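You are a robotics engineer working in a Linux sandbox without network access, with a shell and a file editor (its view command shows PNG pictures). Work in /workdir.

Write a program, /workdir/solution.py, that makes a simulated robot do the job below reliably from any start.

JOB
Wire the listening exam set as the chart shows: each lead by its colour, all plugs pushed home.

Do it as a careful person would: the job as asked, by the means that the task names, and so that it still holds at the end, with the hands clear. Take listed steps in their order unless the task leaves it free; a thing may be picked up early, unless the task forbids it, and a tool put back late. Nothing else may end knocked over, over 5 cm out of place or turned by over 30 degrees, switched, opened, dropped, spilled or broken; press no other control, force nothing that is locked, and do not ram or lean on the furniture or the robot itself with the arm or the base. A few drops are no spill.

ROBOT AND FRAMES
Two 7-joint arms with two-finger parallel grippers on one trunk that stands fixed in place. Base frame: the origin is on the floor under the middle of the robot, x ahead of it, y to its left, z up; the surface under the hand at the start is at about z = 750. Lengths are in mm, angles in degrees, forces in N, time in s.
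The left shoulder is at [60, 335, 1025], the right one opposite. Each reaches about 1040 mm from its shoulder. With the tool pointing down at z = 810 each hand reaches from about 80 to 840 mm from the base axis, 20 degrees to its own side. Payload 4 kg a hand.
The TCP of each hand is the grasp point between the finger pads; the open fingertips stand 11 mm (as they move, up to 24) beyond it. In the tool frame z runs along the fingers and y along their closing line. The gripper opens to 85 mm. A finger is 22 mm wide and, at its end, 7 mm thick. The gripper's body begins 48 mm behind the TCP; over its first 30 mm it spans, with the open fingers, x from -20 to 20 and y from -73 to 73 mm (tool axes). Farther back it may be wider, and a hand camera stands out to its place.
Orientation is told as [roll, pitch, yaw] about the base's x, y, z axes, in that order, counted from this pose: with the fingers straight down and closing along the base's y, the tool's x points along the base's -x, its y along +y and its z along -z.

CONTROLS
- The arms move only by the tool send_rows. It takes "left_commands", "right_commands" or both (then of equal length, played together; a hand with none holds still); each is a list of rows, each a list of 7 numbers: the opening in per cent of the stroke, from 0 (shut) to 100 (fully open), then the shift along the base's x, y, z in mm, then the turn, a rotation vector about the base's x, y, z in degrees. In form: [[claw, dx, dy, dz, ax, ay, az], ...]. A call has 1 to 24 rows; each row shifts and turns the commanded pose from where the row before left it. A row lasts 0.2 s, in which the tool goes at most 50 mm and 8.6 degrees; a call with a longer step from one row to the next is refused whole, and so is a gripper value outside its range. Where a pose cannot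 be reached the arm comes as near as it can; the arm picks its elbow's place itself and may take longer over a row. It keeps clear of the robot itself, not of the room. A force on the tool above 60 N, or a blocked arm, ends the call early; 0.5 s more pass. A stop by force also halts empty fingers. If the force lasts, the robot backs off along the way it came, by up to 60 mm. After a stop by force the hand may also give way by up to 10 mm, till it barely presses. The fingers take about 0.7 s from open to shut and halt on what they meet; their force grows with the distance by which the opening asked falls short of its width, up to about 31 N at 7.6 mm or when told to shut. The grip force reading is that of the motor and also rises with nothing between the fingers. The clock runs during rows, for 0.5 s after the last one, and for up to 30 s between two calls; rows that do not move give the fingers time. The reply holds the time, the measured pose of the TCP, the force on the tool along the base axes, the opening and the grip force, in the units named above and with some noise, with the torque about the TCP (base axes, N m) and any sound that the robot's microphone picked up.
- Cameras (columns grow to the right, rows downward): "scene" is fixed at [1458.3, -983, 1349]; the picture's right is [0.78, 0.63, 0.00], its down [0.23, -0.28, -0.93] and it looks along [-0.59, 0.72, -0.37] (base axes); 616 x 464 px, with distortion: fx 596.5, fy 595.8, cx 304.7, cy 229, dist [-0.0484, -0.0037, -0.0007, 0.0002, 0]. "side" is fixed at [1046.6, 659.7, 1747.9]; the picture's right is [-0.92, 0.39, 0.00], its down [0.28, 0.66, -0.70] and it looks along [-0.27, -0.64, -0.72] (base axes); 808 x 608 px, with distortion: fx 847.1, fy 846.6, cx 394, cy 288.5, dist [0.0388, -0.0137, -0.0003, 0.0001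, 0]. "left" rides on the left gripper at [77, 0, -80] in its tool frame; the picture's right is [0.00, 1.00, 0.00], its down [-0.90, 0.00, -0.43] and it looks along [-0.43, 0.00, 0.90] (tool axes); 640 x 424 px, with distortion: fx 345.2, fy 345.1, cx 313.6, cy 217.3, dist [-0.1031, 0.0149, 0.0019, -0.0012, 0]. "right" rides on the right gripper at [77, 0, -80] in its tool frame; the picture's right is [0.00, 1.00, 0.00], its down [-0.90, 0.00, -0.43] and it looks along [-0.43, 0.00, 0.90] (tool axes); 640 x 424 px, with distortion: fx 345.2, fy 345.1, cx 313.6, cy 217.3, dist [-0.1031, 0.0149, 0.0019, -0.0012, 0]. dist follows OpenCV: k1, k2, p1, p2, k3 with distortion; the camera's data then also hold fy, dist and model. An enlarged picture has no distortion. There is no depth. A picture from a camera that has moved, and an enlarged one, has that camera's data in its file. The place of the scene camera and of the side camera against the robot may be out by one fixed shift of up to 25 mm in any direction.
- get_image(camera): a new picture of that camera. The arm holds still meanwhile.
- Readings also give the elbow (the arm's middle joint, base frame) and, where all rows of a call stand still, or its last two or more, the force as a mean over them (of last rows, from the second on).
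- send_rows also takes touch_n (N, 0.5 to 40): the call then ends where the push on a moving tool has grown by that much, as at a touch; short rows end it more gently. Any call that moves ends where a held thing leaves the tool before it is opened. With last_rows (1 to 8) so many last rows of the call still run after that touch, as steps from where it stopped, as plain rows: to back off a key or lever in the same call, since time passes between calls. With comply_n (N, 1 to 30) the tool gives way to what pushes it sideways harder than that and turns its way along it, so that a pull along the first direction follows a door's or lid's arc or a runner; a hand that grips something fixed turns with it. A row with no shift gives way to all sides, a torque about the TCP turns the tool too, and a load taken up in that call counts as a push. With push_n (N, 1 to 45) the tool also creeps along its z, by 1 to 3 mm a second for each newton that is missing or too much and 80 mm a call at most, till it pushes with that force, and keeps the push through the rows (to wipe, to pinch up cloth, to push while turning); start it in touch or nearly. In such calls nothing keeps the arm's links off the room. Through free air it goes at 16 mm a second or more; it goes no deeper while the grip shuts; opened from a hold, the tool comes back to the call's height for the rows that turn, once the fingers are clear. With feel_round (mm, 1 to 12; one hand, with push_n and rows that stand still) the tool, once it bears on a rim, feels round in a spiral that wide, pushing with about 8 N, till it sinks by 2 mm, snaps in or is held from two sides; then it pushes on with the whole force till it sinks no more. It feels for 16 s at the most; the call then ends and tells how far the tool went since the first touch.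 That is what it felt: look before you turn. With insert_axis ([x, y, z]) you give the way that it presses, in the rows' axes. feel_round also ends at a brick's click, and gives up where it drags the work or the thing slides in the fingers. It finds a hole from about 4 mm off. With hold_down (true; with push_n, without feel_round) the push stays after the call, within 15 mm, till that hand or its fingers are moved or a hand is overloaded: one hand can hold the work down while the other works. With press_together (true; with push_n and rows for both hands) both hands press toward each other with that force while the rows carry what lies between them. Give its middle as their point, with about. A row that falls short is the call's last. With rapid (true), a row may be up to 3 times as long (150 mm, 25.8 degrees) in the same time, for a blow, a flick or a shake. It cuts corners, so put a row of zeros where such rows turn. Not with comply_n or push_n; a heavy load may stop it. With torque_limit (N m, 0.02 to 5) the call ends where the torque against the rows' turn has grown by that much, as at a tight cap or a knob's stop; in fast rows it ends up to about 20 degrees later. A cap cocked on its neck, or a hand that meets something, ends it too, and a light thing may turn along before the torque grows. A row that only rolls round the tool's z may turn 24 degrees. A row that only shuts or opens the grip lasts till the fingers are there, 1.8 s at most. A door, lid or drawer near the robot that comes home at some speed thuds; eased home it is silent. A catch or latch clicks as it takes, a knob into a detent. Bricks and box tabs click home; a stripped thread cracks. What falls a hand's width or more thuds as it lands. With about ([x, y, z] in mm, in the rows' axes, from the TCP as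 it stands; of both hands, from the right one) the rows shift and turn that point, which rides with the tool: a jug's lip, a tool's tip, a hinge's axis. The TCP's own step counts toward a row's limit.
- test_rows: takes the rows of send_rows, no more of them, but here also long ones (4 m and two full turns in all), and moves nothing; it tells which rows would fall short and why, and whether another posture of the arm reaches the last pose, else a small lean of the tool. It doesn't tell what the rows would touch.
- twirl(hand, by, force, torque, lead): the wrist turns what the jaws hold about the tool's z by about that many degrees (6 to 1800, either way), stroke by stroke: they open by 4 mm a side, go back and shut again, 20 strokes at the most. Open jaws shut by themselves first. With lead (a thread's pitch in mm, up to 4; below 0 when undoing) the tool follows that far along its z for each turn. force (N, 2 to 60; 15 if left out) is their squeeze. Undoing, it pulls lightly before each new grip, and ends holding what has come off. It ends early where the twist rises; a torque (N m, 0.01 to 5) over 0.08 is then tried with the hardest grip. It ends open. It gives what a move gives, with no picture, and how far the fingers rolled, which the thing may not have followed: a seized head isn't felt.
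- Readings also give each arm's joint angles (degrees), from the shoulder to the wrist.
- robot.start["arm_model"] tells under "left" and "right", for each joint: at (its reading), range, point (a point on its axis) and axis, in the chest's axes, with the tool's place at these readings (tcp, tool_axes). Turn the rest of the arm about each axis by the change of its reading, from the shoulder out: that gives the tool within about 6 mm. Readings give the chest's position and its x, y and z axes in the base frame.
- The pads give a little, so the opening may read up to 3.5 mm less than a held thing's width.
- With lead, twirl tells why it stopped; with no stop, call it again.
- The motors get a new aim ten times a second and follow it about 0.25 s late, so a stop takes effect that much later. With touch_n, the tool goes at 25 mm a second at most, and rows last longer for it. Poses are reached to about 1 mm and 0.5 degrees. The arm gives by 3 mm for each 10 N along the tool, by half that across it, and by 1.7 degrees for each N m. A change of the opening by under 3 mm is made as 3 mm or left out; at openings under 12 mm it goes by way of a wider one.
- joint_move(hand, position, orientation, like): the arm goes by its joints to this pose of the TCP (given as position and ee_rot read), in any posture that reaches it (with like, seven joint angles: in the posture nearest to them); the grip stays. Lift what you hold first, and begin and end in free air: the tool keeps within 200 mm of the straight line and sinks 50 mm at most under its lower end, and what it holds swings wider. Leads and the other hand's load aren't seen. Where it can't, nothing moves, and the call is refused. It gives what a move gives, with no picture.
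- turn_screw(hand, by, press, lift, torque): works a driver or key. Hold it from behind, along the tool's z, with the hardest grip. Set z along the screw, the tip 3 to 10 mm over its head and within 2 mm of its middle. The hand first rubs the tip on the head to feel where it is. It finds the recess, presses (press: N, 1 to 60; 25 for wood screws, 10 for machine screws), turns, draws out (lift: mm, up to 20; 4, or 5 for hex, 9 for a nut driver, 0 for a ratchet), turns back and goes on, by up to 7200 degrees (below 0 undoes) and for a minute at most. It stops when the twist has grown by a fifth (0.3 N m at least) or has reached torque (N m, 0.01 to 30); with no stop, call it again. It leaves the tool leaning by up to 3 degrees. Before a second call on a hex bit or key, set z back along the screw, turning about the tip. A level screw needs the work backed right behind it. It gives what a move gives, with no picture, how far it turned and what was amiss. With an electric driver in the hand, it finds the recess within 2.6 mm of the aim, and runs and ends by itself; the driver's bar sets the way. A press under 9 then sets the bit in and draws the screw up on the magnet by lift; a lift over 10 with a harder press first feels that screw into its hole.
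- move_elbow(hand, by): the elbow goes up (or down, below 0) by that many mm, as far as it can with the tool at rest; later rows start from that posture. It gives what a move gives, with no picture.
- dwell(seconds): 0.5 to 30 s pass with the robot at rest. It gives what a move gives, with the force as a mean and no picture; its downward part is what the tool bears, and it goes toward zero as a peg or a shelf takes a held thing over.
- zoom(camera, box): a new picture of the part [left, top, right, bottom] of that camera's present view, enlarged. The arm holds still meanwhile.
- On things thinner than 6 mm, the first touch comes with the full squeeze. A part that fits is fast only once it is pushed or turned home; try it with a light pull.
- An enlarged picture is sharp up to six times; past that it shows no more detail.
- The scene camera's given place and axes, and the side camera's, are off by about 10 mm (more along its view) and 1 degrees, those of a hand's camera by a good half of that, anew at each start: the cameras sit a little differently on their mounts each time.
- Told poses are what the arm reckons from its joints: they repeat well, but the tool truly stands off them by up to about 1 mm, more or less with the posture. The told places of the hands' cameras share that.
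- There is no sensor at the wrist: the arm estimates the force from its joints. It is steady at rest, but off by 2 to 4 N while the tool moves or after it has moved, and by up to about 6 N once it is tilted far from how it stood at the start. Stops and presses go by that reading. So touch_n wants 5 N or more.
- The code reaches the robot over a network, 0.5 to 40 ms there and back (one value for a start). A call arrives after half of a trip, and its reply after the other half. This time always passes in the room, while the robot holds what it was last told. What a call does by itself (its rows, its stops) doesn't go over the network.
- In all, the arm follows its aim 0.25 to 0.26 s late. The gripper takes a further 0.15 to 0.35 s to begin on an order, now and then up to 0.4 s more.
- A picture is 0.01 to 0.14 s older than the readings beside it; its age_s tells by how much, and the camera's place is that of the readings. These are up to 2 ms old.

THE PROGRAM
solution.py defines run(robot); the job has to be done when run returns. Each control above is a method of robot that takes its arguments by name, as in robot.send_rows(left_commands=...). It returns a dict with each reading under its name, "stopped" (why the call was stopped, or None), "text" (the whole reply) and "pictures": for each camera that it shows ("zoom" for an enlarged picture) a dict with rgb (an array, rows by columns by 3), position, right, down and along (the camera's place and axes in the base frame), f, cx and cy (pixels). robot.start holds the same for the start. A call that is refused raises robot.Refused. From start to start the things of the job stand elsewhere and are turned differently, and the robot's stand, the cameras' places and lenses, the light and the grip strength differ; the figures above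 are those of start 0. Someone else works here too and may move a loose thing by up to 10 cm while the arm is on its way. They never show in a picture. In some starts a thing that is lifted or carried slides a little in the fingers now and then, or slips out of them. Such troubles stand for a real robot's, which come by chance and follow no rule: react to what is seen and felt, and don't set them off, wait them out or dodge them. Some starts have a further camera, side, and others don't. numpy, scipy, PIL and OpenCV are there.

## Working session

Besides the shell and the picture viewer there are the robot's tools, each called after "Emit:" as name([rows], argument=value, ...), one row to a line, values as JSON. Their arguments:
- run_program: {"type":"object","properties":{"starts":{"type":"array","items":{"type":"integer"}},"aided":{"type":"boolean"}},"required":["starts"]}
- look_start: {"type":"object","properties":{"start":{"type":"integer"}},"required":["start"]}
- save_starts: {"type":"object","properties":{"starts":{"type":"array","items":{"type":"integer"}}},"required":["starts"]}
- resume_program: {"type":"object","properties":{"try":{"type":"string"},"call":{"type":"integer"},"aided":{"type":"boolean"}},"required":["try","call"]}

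Start 0 reads:
clock: 0.0
left_position: [526.4, 134.7, 1013.3]
left_ee_rot: [0.0, 0.0, 0.0]
left_force: [0.0, 0.0, 0.0]
left_wrist_torque: [0.0, 0.0, 0.0]
left_gripper_width: 85.3
left_grip_force: 0.1
left_joint angles: [0.8, 33.5, -38.9, 74.0, 20.7, 79.4, 141.3]
left_elbow: [289.0, 333.2, 1378.1]
right_position: [458.8, -291.4, 1056.6]
right_ee_rot: [0.1, 0.0, -0.1]
right_force: [0.0, 0.0, 0.0]
right_wrist_torque: [0.0, 0.0, 0.0]
right_gripper_width: 85.3
right_grip_force: 0.0
right_joint angles: [-43.5, 35.1, -84.1, 88.2, 34.8, 88.1, 139.3]
right_elbow: [223.9, -501.1, 1373.0]
chest position: [0.0, 0.0, 1024.8]
chest axes: [[1.0, 0.0, 0.0], [0.0, 1.0, 0.0], [0.0, 0.0, 1.0]]
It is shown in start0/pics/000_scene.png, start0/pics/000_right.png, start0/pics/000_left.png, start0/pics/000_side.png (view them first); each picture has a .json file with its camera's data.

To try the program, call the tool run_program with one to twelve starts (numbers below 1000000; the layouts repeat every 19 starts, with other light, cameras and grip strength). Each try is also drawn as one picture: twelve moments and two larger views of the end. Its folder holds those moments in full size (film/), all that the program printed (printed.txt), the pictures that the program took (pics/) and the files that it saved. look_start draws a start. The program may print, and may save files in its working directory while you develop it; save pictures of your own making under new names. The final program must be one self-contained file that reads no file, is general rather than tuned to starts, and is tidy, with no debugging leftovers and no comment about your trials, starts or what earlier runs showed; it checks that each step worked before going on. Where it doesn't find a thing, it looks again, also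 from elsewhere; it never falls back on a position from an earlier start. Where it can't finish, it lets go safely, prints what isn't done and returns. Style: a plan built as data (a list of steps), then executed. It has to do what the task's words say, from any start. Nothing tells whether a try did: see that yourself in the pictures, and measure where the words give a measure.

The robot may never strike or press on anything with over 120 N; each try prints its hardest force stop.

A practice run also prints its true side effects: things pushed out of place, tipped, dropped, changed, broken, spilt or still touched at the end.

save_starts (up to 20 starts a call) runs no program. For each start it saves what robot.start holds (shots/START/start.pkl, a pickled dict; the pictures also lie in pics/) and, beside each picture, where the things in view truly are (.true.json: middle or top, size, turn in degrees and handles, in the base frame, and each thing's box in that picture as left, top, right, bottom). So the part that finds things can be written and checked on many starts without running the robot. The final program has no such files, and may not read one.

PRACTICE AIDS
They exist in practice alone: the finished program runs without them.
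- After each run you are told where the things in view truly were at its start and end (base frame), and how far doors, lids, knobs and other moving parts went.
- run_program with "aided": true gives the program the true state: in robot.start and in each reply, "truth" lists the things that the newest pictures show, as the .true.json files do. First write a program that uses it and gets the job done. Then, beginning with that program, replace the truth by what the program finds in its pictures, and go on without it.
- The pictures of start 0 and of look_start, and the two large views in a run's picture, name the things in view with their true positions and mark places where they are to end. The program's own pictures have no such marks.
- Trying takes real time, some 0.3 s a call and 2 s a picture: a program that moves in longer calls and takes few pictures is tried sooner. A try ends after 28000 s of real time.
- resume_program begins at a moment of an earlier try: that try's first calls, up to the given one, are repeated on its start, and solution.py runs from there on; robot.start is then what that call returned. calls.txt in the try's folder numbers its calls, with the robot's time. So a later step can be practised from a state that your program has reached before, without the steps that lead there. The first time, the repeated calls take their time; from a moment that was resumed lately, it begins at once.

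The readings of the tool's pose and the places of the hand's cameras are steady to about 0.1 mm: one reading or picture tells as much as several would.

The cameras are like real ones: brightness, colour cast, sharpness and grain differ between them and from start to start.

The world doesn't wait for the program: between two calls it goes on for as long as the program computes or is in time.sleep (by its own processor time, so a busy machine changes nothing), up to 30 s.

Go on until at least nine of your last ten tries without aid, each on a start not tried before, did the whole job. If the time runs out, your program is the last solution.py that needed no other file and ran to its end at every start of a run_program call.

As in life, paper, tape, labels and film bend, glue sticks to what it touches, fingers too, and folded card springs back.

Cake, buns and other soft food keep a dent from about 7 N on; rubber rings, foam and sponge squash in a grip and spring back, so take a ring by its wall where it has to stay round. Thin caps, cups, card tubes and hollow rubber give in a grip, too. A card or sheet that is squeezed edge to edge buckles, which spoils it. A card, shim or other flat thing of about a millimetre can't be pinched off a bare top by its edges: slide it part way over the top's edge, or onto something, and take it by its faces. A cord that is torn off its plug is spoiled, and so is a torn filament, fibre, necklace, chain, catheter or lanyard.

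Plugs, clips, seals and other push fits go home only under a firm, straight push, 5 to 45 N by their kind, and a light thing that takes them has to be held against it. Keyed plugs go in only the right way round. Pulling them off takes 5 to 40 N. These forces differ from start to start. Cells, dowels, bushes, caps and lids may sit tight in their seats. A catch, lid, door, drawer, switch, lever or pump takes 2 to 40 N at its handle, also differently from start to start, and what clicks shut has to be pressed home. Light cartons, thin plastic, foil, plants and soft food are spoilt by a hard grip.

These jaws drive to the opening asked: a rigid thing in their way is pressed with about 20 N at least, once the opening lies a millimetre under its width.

```bash
cd /workdir; ls -laR . | head -50; for f in start0/pics/*.json; do echo $f; cat $f; echo; done; nproc; free -g; python3 -c "import cv2, scipy, numpy; print(cv2.__version__, scipy.__version__, numpy.__version__)"; python3 --version; pip list 2>/dev/null
```

```text
.:
total 16
drwxr-xr-x  4 agent agent 4096 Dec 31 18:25 .
drwxr-xr-x 22 root  root  4096 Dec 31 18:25 ..
drwxr-xr-x  2 agent agent 4096 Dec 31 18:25 pics
drwxr-xr-x  3 agent agent 4096 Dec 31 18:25 start0

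./pics:
total 8
drwxr-xr-x 2 agent agent 4096 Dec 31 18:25 .
drwxr-xr-x 4 agent agent 4096 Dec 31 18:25 ..

./start0:
total 12
drwxr-xr-x 3 agent agent 4096 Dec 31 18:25 .
drwxr-xr-x 4 agent agent 4096 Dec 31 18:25 ..
drwxr-xr-x 2 agent agent 4096 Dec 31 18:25 pics

./start0/pics:
total 1908
drwxr-xr-x 2 agent agent   4096 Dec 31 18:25 .
drwxr-xr-x 3 agent agent   4096 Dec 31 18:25 ..
-rw-r--r-- 1 agent agent    274 Jan  1  1970 000_left.json
-rw-r--r-- 1 agent agent 369019 Jan  1  1970 000_left.png
-rw-r--r-- 1 agent agent    273 Jan  1  1970 000_right.json
-rw-r--r-- 1 agent agent 431201 Jan  1  1970 000_right.png
-rw-r--r-- 1 agent agent    277 Jan  1  1970 000_scene.json
-rw-r--r-- 1 agent agent 423186 Jan  1  1970 000_scene.png
-rw-r--r-- 1 agent agent    275 Jan  1  1970 000_side.json
-rw-r--r-- 1 agent agent 695401 Jan  1  1970 000_side.png
start0/pics/000_left.json
{"position": [450.0, 134.5, 1092.2], "right": [-0.0004, 1.0, -0.0003], "down": [0.9024, 0.0004, 0.4308], "along": [0.4308, -0.0001, -0.9024], "f": 345.2, "cx": 313.6, "cy": 217.3, "fy": 345.1, "dist": [-0.1031, 0.0149, 0.0019, -0.0012, 0], "model": "radial", "age_s": 0.041}
start0/pics/000_right.json
{"position": [380.2, -290.4, 1136.9], "right": [0.0007, 1.0, 0.0012], "down": [0.9027, -0.0012, 0.4303], "along": [0.4303, 0.0008, -0.9027], "f": 345.2, "cx": 313.6, "cy": 217.3, "fy": 345.1, "dist": [-0.1031, 0.0149, 0.0019, -0.0012, 0], "model": "radial", "age_s": 0.048}
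start0/pics/000_scene.json
{"position": [1458.3, -983.0, 1349.0], "right": [0.7771, 0.6294, 0.0], "down": [0.2298, -0.2838, -0.9309], "along": [-0.5859, 0.7234, -0.3652], "f": 596.5, "cx": 304.7, "cy": 229.0, "fy": 595.8, "dist": [-0.0484, -0.0037, -0.0007, 0.0002, 0], "model": "radial", "age_s": 0.052}
start0/pics/000_side.json
{"position": [1046.6, 659.7, 1747.9], "right": [-0.9192, 0.3938, 0.0], "down": [0.283, 0.6606, -0.6953], "along": [-0.2738, -0.6391, -0.7187], "f": 847.1, "cx": 394.0, "cy": 288.5, "fy": 846.6, "dist": [0.0388, -0.0137, -0.0003, 0.0001, 0], "model": "radial", "age_s": 0.093}
2
               total        used        free      shared  buff/cache   available
Mem:               3           0           3           0           0           3
Swap:              0           0           0
4.12.0 1.16.1 2.3.5
Python 3.13.15
```

View /workdir/start0/pics/000_scene.png

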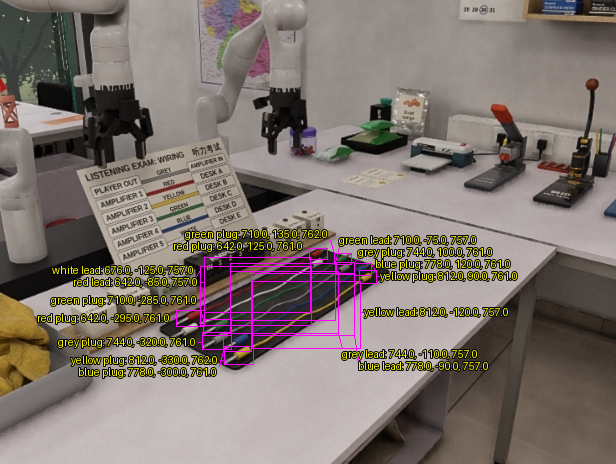

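View /workdir/start0/pics/000_right.png

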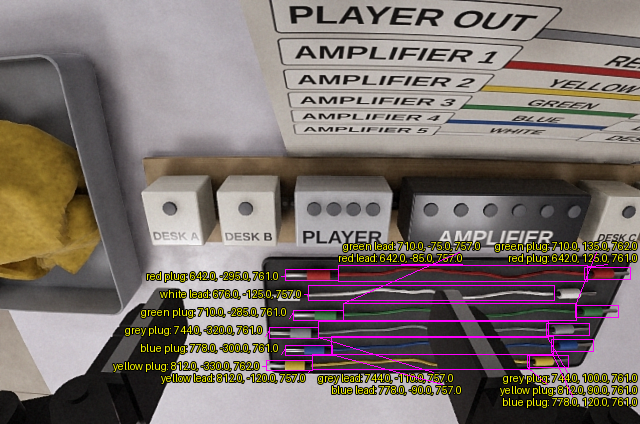

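View /workdir/start0/pics/000_left.png

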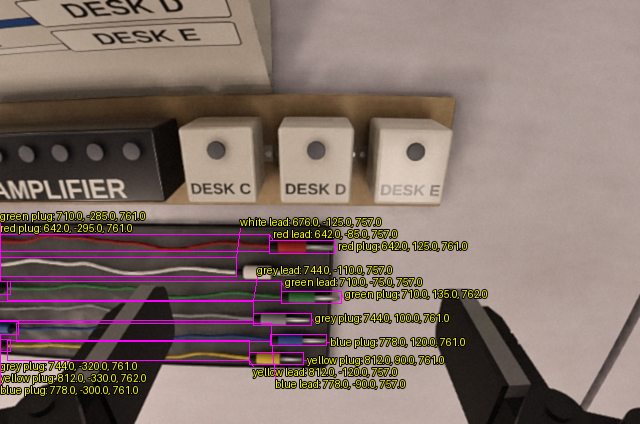

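View /workdir/start0/pics/000_side.png

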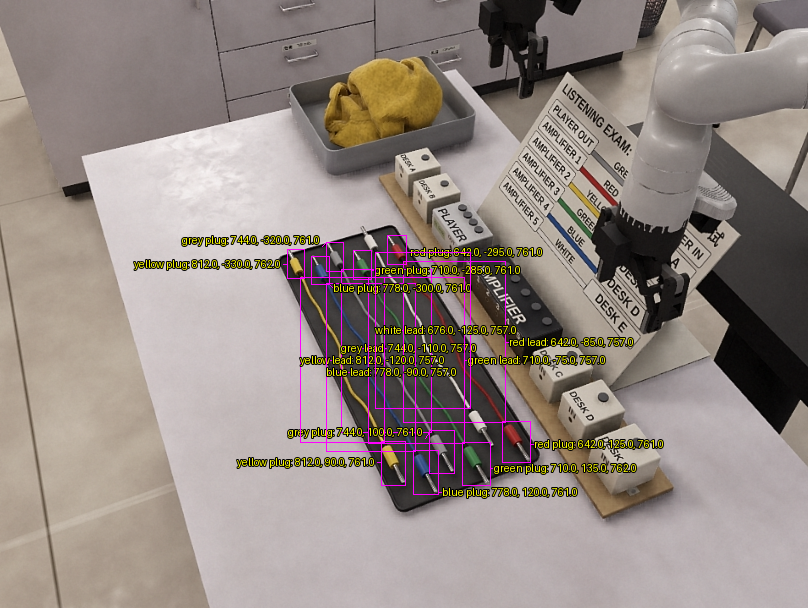

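Emit:
save_starts(starts=[0,1,2,3,4,5,6,7,8,9,10,11,12,13,14,15,16,17,18])

```text
shots/0: start.pkl, pics/000_scene.true.json, pics/000_right.true.json, pics/000_left.true.json, pics/000_side.true.json
shots/1: start.pkl, pics/000_scene.true.json, pics/000_right.true.json, pics/000_left.true.json, pics/000_side.true.json
shots/2: start.pkl, pics/000_scene.true.json, pics/000_right.true.json, pics/000_left.true.json, pics/000_side.true.json
shots/3: start.pkl, pics/000_scene.true.json, pics/000_right.true.json, pics/000_left.true.json, pics/000_side.true.json
shots/4: start.pkl, pics/000_scene.true.json, pics/000_right.true.json, pics/000_left.true.json, pics/000_side.true.json
shots/5: start.pkl, pics/000_scene.true.json, pics/000_right.true.json, pics/000_left.true.json, pics/000_side.true.json
shots/6: start.pkl, pics/000_scene.true.json, pics/000_right.true.json, pics/000_left.true.json, pics/000_side.true.json
shots/7: start.pkl, pics/000_scene.true.json, pics/000_right.true.json, pics/000_left.true.json, pics/000_side.true.json
shots/8: start.pkl, pics/000_scene.true.json, pics/000_right.true.json, pics/000_left.true.json, pics/000_side.true.json
shots/9: start.pkl, pics/000_scene.true.json, pics/000_right.true.json, pics/000_left.true.json, pics/000_side.true.json
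shots/10: start.pkl, pics/000_scene.true.json, pics/000_right.true.json, pics/000_left.true.json, pics/000_side.true.json
shots/11: start.pkl, pics/000_scene.true.json, pics/000_right.true.json, pics/000_left.true.json, pics/000_side.true.json
shots/12: start.pkl, pics/000_scene.true.json, pics/000_right.true.json, pics/000_left.true.json, pics/000_side.true.json
shots/13: start.pkl, pics/000_scene.true.json, pics/000_right.true.json, pics/000_left.true.json, pics/000_side.true.json
shots/14: start.pkl, pics/000_scene.true.json, pics/000_right.true.json, pics/000_left.true.json, pics/000_side.true.json
shots/15: start.pkl, pics/000_scene.true.json, pics/000_right.true.json, pics/000_left.true.json, pics/000_side.true.json
shots/16: start.pkl, pics/000_scene.true.json, pics/000_right.true.json, pics/000_left.true.json, pics/000_side.true.json
shots/17: start.pkl, pics/000_scene.true.json, pics/000_right.true.json, pics/000_left.true.json, pics/000_side.true.json
shots/18: start.pkl, pics/000_scene.true.json, pics/000_right.true.json, pics/000_left.true.json, pics/000_side.true.json
```

```bash
cd /workdir; ls shots/0 shots/0/pics; cat shots/0/pics/000_side.true.json; echo; python3 -c "
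import pickle
d=pickle.load(open('shots/0/start.pkl','rb'))
for k,v in d.items():
    if k=='pictures':
        for c,p in v.items(): print(c,{a:(b.shape if a=='rgb' else b) for a,b in p.items()})
    else: print(k,':',v)
"
```

```text
shots/0:
pics
start.pkl

shots/0/pics:
000_left.json
000_left.png
000_left.true.json
000_right.json
000_right.png
000_right.true.json
000_scene.json
000_scene.png
000_scene.true.json
000_side.json
000_side.png
000_side.true.json
{"time_s": 0.0, "things": [{"name": "grey lead", "centre": [744.0, -110.0, 757.0], "corners": [[744.0, 67.0, 761.0], [744.0, 67.0, 761.0], [744.0, -287.0, 761.0], [744.0, -287.0, 761.0]], "top_z": 761.0, "box": [341, 269, 431, 432]}, {"name": "grey plug", "centre": [744.0, -320.0, 761.0], "size": [14.0, 14.0, 70.0], "yaw": -178.0, "tilt": 90, "foot_top_z": [754.0, 768.0], "box": [326, 242, 343, 271]}, {"name": "grey plug", "centre": [744.0, 100.0, 761.0], "size": [14.0, 14.0, 70.0], "yaw": -2.0, "tilt": 90, "foot_top_z": [754.0, 768.0], "box": [429, 430, 454, 473]}, {"name": "red lead", "centre": [642.0, -85.0, 757.0], "corners": [[642.0, 92.0, 761.0], [642.0, 92.0, 761.0], [642.0, -262.0, 761.0], [642.0, -262.0, 761.0]], "top_z": 761.0, "box": [403, 261, 505, 422]}, {"name": "red plug", "centre": [642.0, -295.0, 761.0], "size": [14.0, 14.0, 70.0], "yaw": -4.0, "tilt": 90, "foot_top_z": [754.0, 768.0], "box": [387, 235, 406, 264]}, {"name": "red plug", "centre": [642.0, 125.0, 761.0], "size": [14.0, 14.0, 70.0], "yaw": -108.0, "tilt": 91, "foot_top_z": [754.0, 769.0], "box": [502, 421, 530, 462]}, {"name": "yellow lead", "centre": [812.0, -120.0, 757.0], "corners": [[812.0, 57.0, 761.0], [812.0, 57.0, 761.0], [812.0, -297.0, 761.0], [812.0, -297.0, 761.0]], "top_z": 761.0, "box": [300, 277, 384, 442]}, {"name": "yellow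 plug", "centre": [812.0, -330.0, 762.0], "size": [14.0, 14.0, 70.0], "yaw": -95.0, "tilt": 91, "foot_top_z": [754.0, 769.0], "box": [287, 249, 304, 278]}, {"name": "yellow plug", "centre": [812.0, 90.0, 761.0], "size": [14.0, 14.0, 70.0], "yaw": -2.0, "tilt": 90, "foot_top_z": [754.0, 768.0], "box": [381, 441, 405, 485]}, {"name": "green lead", "centre": [710.0, -75.0, 757.0], "corners": [[710.0, 102.0, 761.0], [710.0, 102.0, 761.0], [710.0, -252.0, 761.0], [710.0, -252.0, 761.0]], "top_z": 761.0, "box": [368, 277, 464, 443]}, {"name": "green plug", "centre": [710.0, -285.0, 761.0], "size": [14.0, 14.0, 70.0], "yaw": -8.0, "tilt": 90, "foot_top_z": [754.0, 768.0], "box": [353, 250, 371, 279]}, {"name": "green plug", "centre": [710.0, 135.0, 762.0], "size": [14.0, 14.0, 70.0], "yaw": -104.0, "tilt": 92, "foot_top_z": [754.0, 770.0], "box": [462, 442, 490, 485]}, {"name": "blue lead", "centre": [778.0, -90.0, 757.0], "corners": [[778.0, 87.0, 761.0], [778.0, 87.0, 761.0], [778.0, -267.0, 761.0], [778.0, -267.0, 761.0]], "top_z": 761.0, "box": [326, 283, 415, 451]}, {"name": "blue plug", "centre": [778.0, -300.0, 761.0], "size": [14.0, 14.0, 70.0], "yaw": -178.0, "tilt": 90, "foot_top_z": [754.0, 768.0], "box": [311, 256, 329, 284]}, {"name": "blue plug", "centre": [778.0, 120.0, 761.0], "size": [14.0, 14.0, 70.0], "yaw": -2.0, "tilt": 90, "foot_top_z": [754.0, 768.0], "box": [413, 450, 438, 494]}, {"name": "white lead", "centre": [676.0, -125.0, 757.0], "corners": [[676.0, 52.0, 761.0], [676.0, 52.0, 761.0], [676.0, -302.0, 761.0], [676.0, -302.0, 761.0]], "top_z": 761.0, "box": [375, 252, 470, 408]}]}
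stopped : None
text : clock: 0.0
left_position: [526.4, 134.7, 1013.3]
left_ee_rot: [0.0, 0.0, 0.0]
left_force: [0.0, 0.0, 0.0]
left_wrist_torque: [0.0, 0.0, 0.0]
left_gripper_width: 85.3
left_grip_force: 0.1
left_joint angles: [0.8, 33.5, -38.9, 74.0, 20.7, 79.4, 141.3]
left_elbow: [289.0, 333.2, 1378.1]
right_position: [458.8, -291.4, 1056.6]
right_ee_rot: [0.1, 0.0, -0.1]
right_force: [0.0, 0.0, 0.0]
right_wrist_torque: [0.0, 0.0, 0.0]
right_gripper_width: 85.3
right_grip_force: 0.0
right_joint angles: [-43.5, 35.1, -84.1, 88.2, 34.8, 88.1, 139.3]
right_elbow: [223.9, -501.1, 1373.0]
chest position: [0.0, 0.0, 1024.8]
chest axes: [[1.0, 0.0, 0.0], [0.0, 1.0, 0.0], [0.0, 0.0, 1.0]]
clock : 0.0
left_position : [526.4, 134.7, 1013.3]
left_ee_rot : [0.0, 0.0, 0.0]
left_force : [0.0, 0.0, 0.0]
left_wrist_torque : [0.0, 0.0, 0.0]
left_gripper_width : 85.3
left_grip_force : 0.1
left_joint angles : [0.8, 33.5, -38.9, 74.0, 20.7, 79.4, 141.3]
left_elbow : [289.0, 333.2, 1378.1]
right_position : [458.8, -291.4, 1056.6]
right_ee_rot : [0.1, 0.0, -0.1]
right_force : [0.0, 0.0, 0.0]
right_wrist_torque : [0.0, 0.0, 0.0]
right_gripper_width : 85.3
right_grip_force : 0.0
right_joint angles : [-43.5, 35.1, -84.1, 88.2, 34.8, 88.1, 139.3]
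right_elbow : [223.9, -501.1, 1373.0]
chest position : [0.0, 0.0, 1024.8]
chest axes : [[1.0, 0.0, 0.0], [0.0, 1.0, 0.0], [0.0, 0.0, 1.0]]
scene {'position': array([1458.3, -983. , 1349. ]), 'right': array([0.7771, 0.6294, 0.    ]), 'down': array([ 0.2298, -0.2838, -0.9309]), 'along': array([-0.5859,  0.7234, -0.3652]), 'f': 596.5, 'cx': 304.7, 'cy': 229.0, 'fy': 595.8, 'dist': array([-0.0484, -0.0037, -0.0007,  0.0002,  0.    ]), 'model': 'radial', 'age_s': 0.052, 'rgb': (464, 616, 3)}
right {'position': array([ 380.2, -290.4, 1136.9]), 'right': array([7.0e-04, 1.0e+00, 1.2e-03]), 'down': array([ 0.9027, -0.0012,  0.4303]), 'along': array([ 4.303e-01,  8.000e-04, -9.027e-01]), 'f': 345.2, 'cx': 313.6, 'cy': 217.3, 'fy': 345.1, 'dist': array([-0.1031,  0.0149,  0.0019, -0.0012,  0.    ]), 'model': 'radial', 'age_s': 0.048, 'rgb': (424, 640, 3)}
left {'position': array([ 450. ,  134.5, 1092.2]), 'right': array([-4.e-04,  1.e+00, -3.e-04]), 'down': array([9.024e-01, 4.000e-04, 4.308e-01]), 'along': array([ 4.308e-01, -1.000e-04, -9.024e-01]), 'f': 345.2, 'cx': 313.6, 'cy': 217.3, 'fy': 345.1, 'dist': array([-0.1031,  0.0149,  0.0019, -0.0012,  0.    ]), 'model': 'radial', 'age_s': 0.041, 'rgb': (424, 640, 3)}
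side {'position': array([1046.6,  659.7, 1747.9]), 'right': array([-0.9192,  0.3938,  0.    ]), 'down': array([ 0.283 ,  0.6606, -0.6953]), 'along': array([-0.2738, -0.6391, -0.7187]), 'f': 847.1, 'cx': 394.0, 'cy': 288.5, 'fy': 846.6, 'dist': array([ 0.0388, -0.0137, -0.0003,  0.0001,  0.    ]), 'model': 'radial', 'age_s': 0.093, 'rgb': (608, 808, 3)}
arm_model : {'left': {'at': [0.84, 33.48, -38.92, 74.03, 20.65, 79.43, 141.25], 'range': [[-175.0, 175.0], [-126.0, 126.0], [-175.0, 175.0], [2.0, 145.0], [-175.0, 175.0], [-117.0, 117.0], [-175.0, 175.0]], 'point': [[60.0, 330.0, -128.4], [60.1, 335.4, 0.0], [176.2, 340.0, 175.5], [288.8, 333.4, 353.2], [445.2, 200.3, 317.2], [526.4, 135.0, 297.8], [526.3, 134.8, 130.4]], 'axis': [[0.0, 0.0, -1.0], [0.0146, 0.9999, 0.0], [0.5515, -0.0081, 0.8341], [0.5353, 0.7703, -0.3465], [0.7668, -0.6152, -0.1831], [0.6258, 0.78, 0.0002], [0.0005, -0.0001, -1.0]], 'slides': [False, False, False, False, False, False, False], 'tcp': [526.4, 134.8, -11.7], 'tool_axes': [[-1.0, -0.0001, -0.0005], [-0.0001, 1.0, -0.0001], [0.0005, -0.0001, -1.0]]}, 'right': {'at': [-43.49, 35.08, -84.14, 88.16, 34.82, 88.09, 139.29], 'range': [[-175.0, 175.0], [-126.0, 126.0], [-175.0, 175.0], [2.0, 145.0], [-175.0, 175.0], [-117.0, 117.0], [-175.0, 175.0]], 'point': [[60.0, -330.0, -128.4], [56.3, -333.9, 0.0], [139.6, -421.7, 172.2], [224.0, -500.9, 348.0], [378.8, -361.1, 344.9], [459.0, -292.0, 341.5], [458.9, -291.6, 174.0]], 'axis': [[0.0, 0.0, 1.0], [0.6882, 0.7255, 0.0], [-0.417, 0.3955, -0.8184], [-0.5204, 0.6343, 0.5717], [-0.7583, -0.6511, 0.0323], [-0.6515, 0.7587, 0.0011], [0.0, -0.0015, 1.0]], 'slides': [False, False, False, False, False, False, False], 'tcp': [458.9, -291.4, 32.0], 'tool_axes': [[-1.0, 0.001, 0.0], [0.001, 1.0, 0.0015], [0.0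, 0.0015, -1.0]]}}
```

```bash
cd /workdir; mkdir -p view; cat > mont.py <<'E'
import sys,cv2,numpy as np
def mont(ims,cols,out,scale=1.0,labels=None):
    h=max(i.shape[0] for i in ims); w=max(i.shape[1] for i in ims)
    rows=(len(ims)+cols-1)//cols
    M=np.zeros((rows*h,cols*w,3),np.uint8)
    for k,i in enumerate(ims):
        r,c=divmod(k,cols); M[r*h:r*h+i.shape[0],c*w:c*w+i.shape[1]]=i
        if labels: cv2.putText(M,str(labels[k]),(c*w+4,r*h+22),0,0.8,(0,255,0),2)
    if scale!=1: M=cv2.resize(M,None,fx=scale,fy=scale,interpolation=cv2.INTER_AREA if scale<1 else cv2.INTER_CUBIC)
    cv2.imwrite(out,M,[cv2.IMWRITE_JPEG_QUALITY,88])
if __name__=='__main__':
    out,cols,scale=sys.argv[1],int(sys.argv[2]),float(sys.argv[3])
    mont([cv2.imread(f) for f in sys.argv[4:]],cols,out,scale,list(range(len(sys.argv[4:]))))
E
python3 mont.py view/a.jpg 3 1 $(for i in 0 1 2 3 4 5 6 7 8; do echo shots/$i/pics/000_scene.png; done)
python3 mont.py view/b.jpg 3 1 $(for i in 9 10 11 12 13 14 15 16 17 18; do echo shots/$i/pics/000_scene.png; done)
```

```text
(no output)
```

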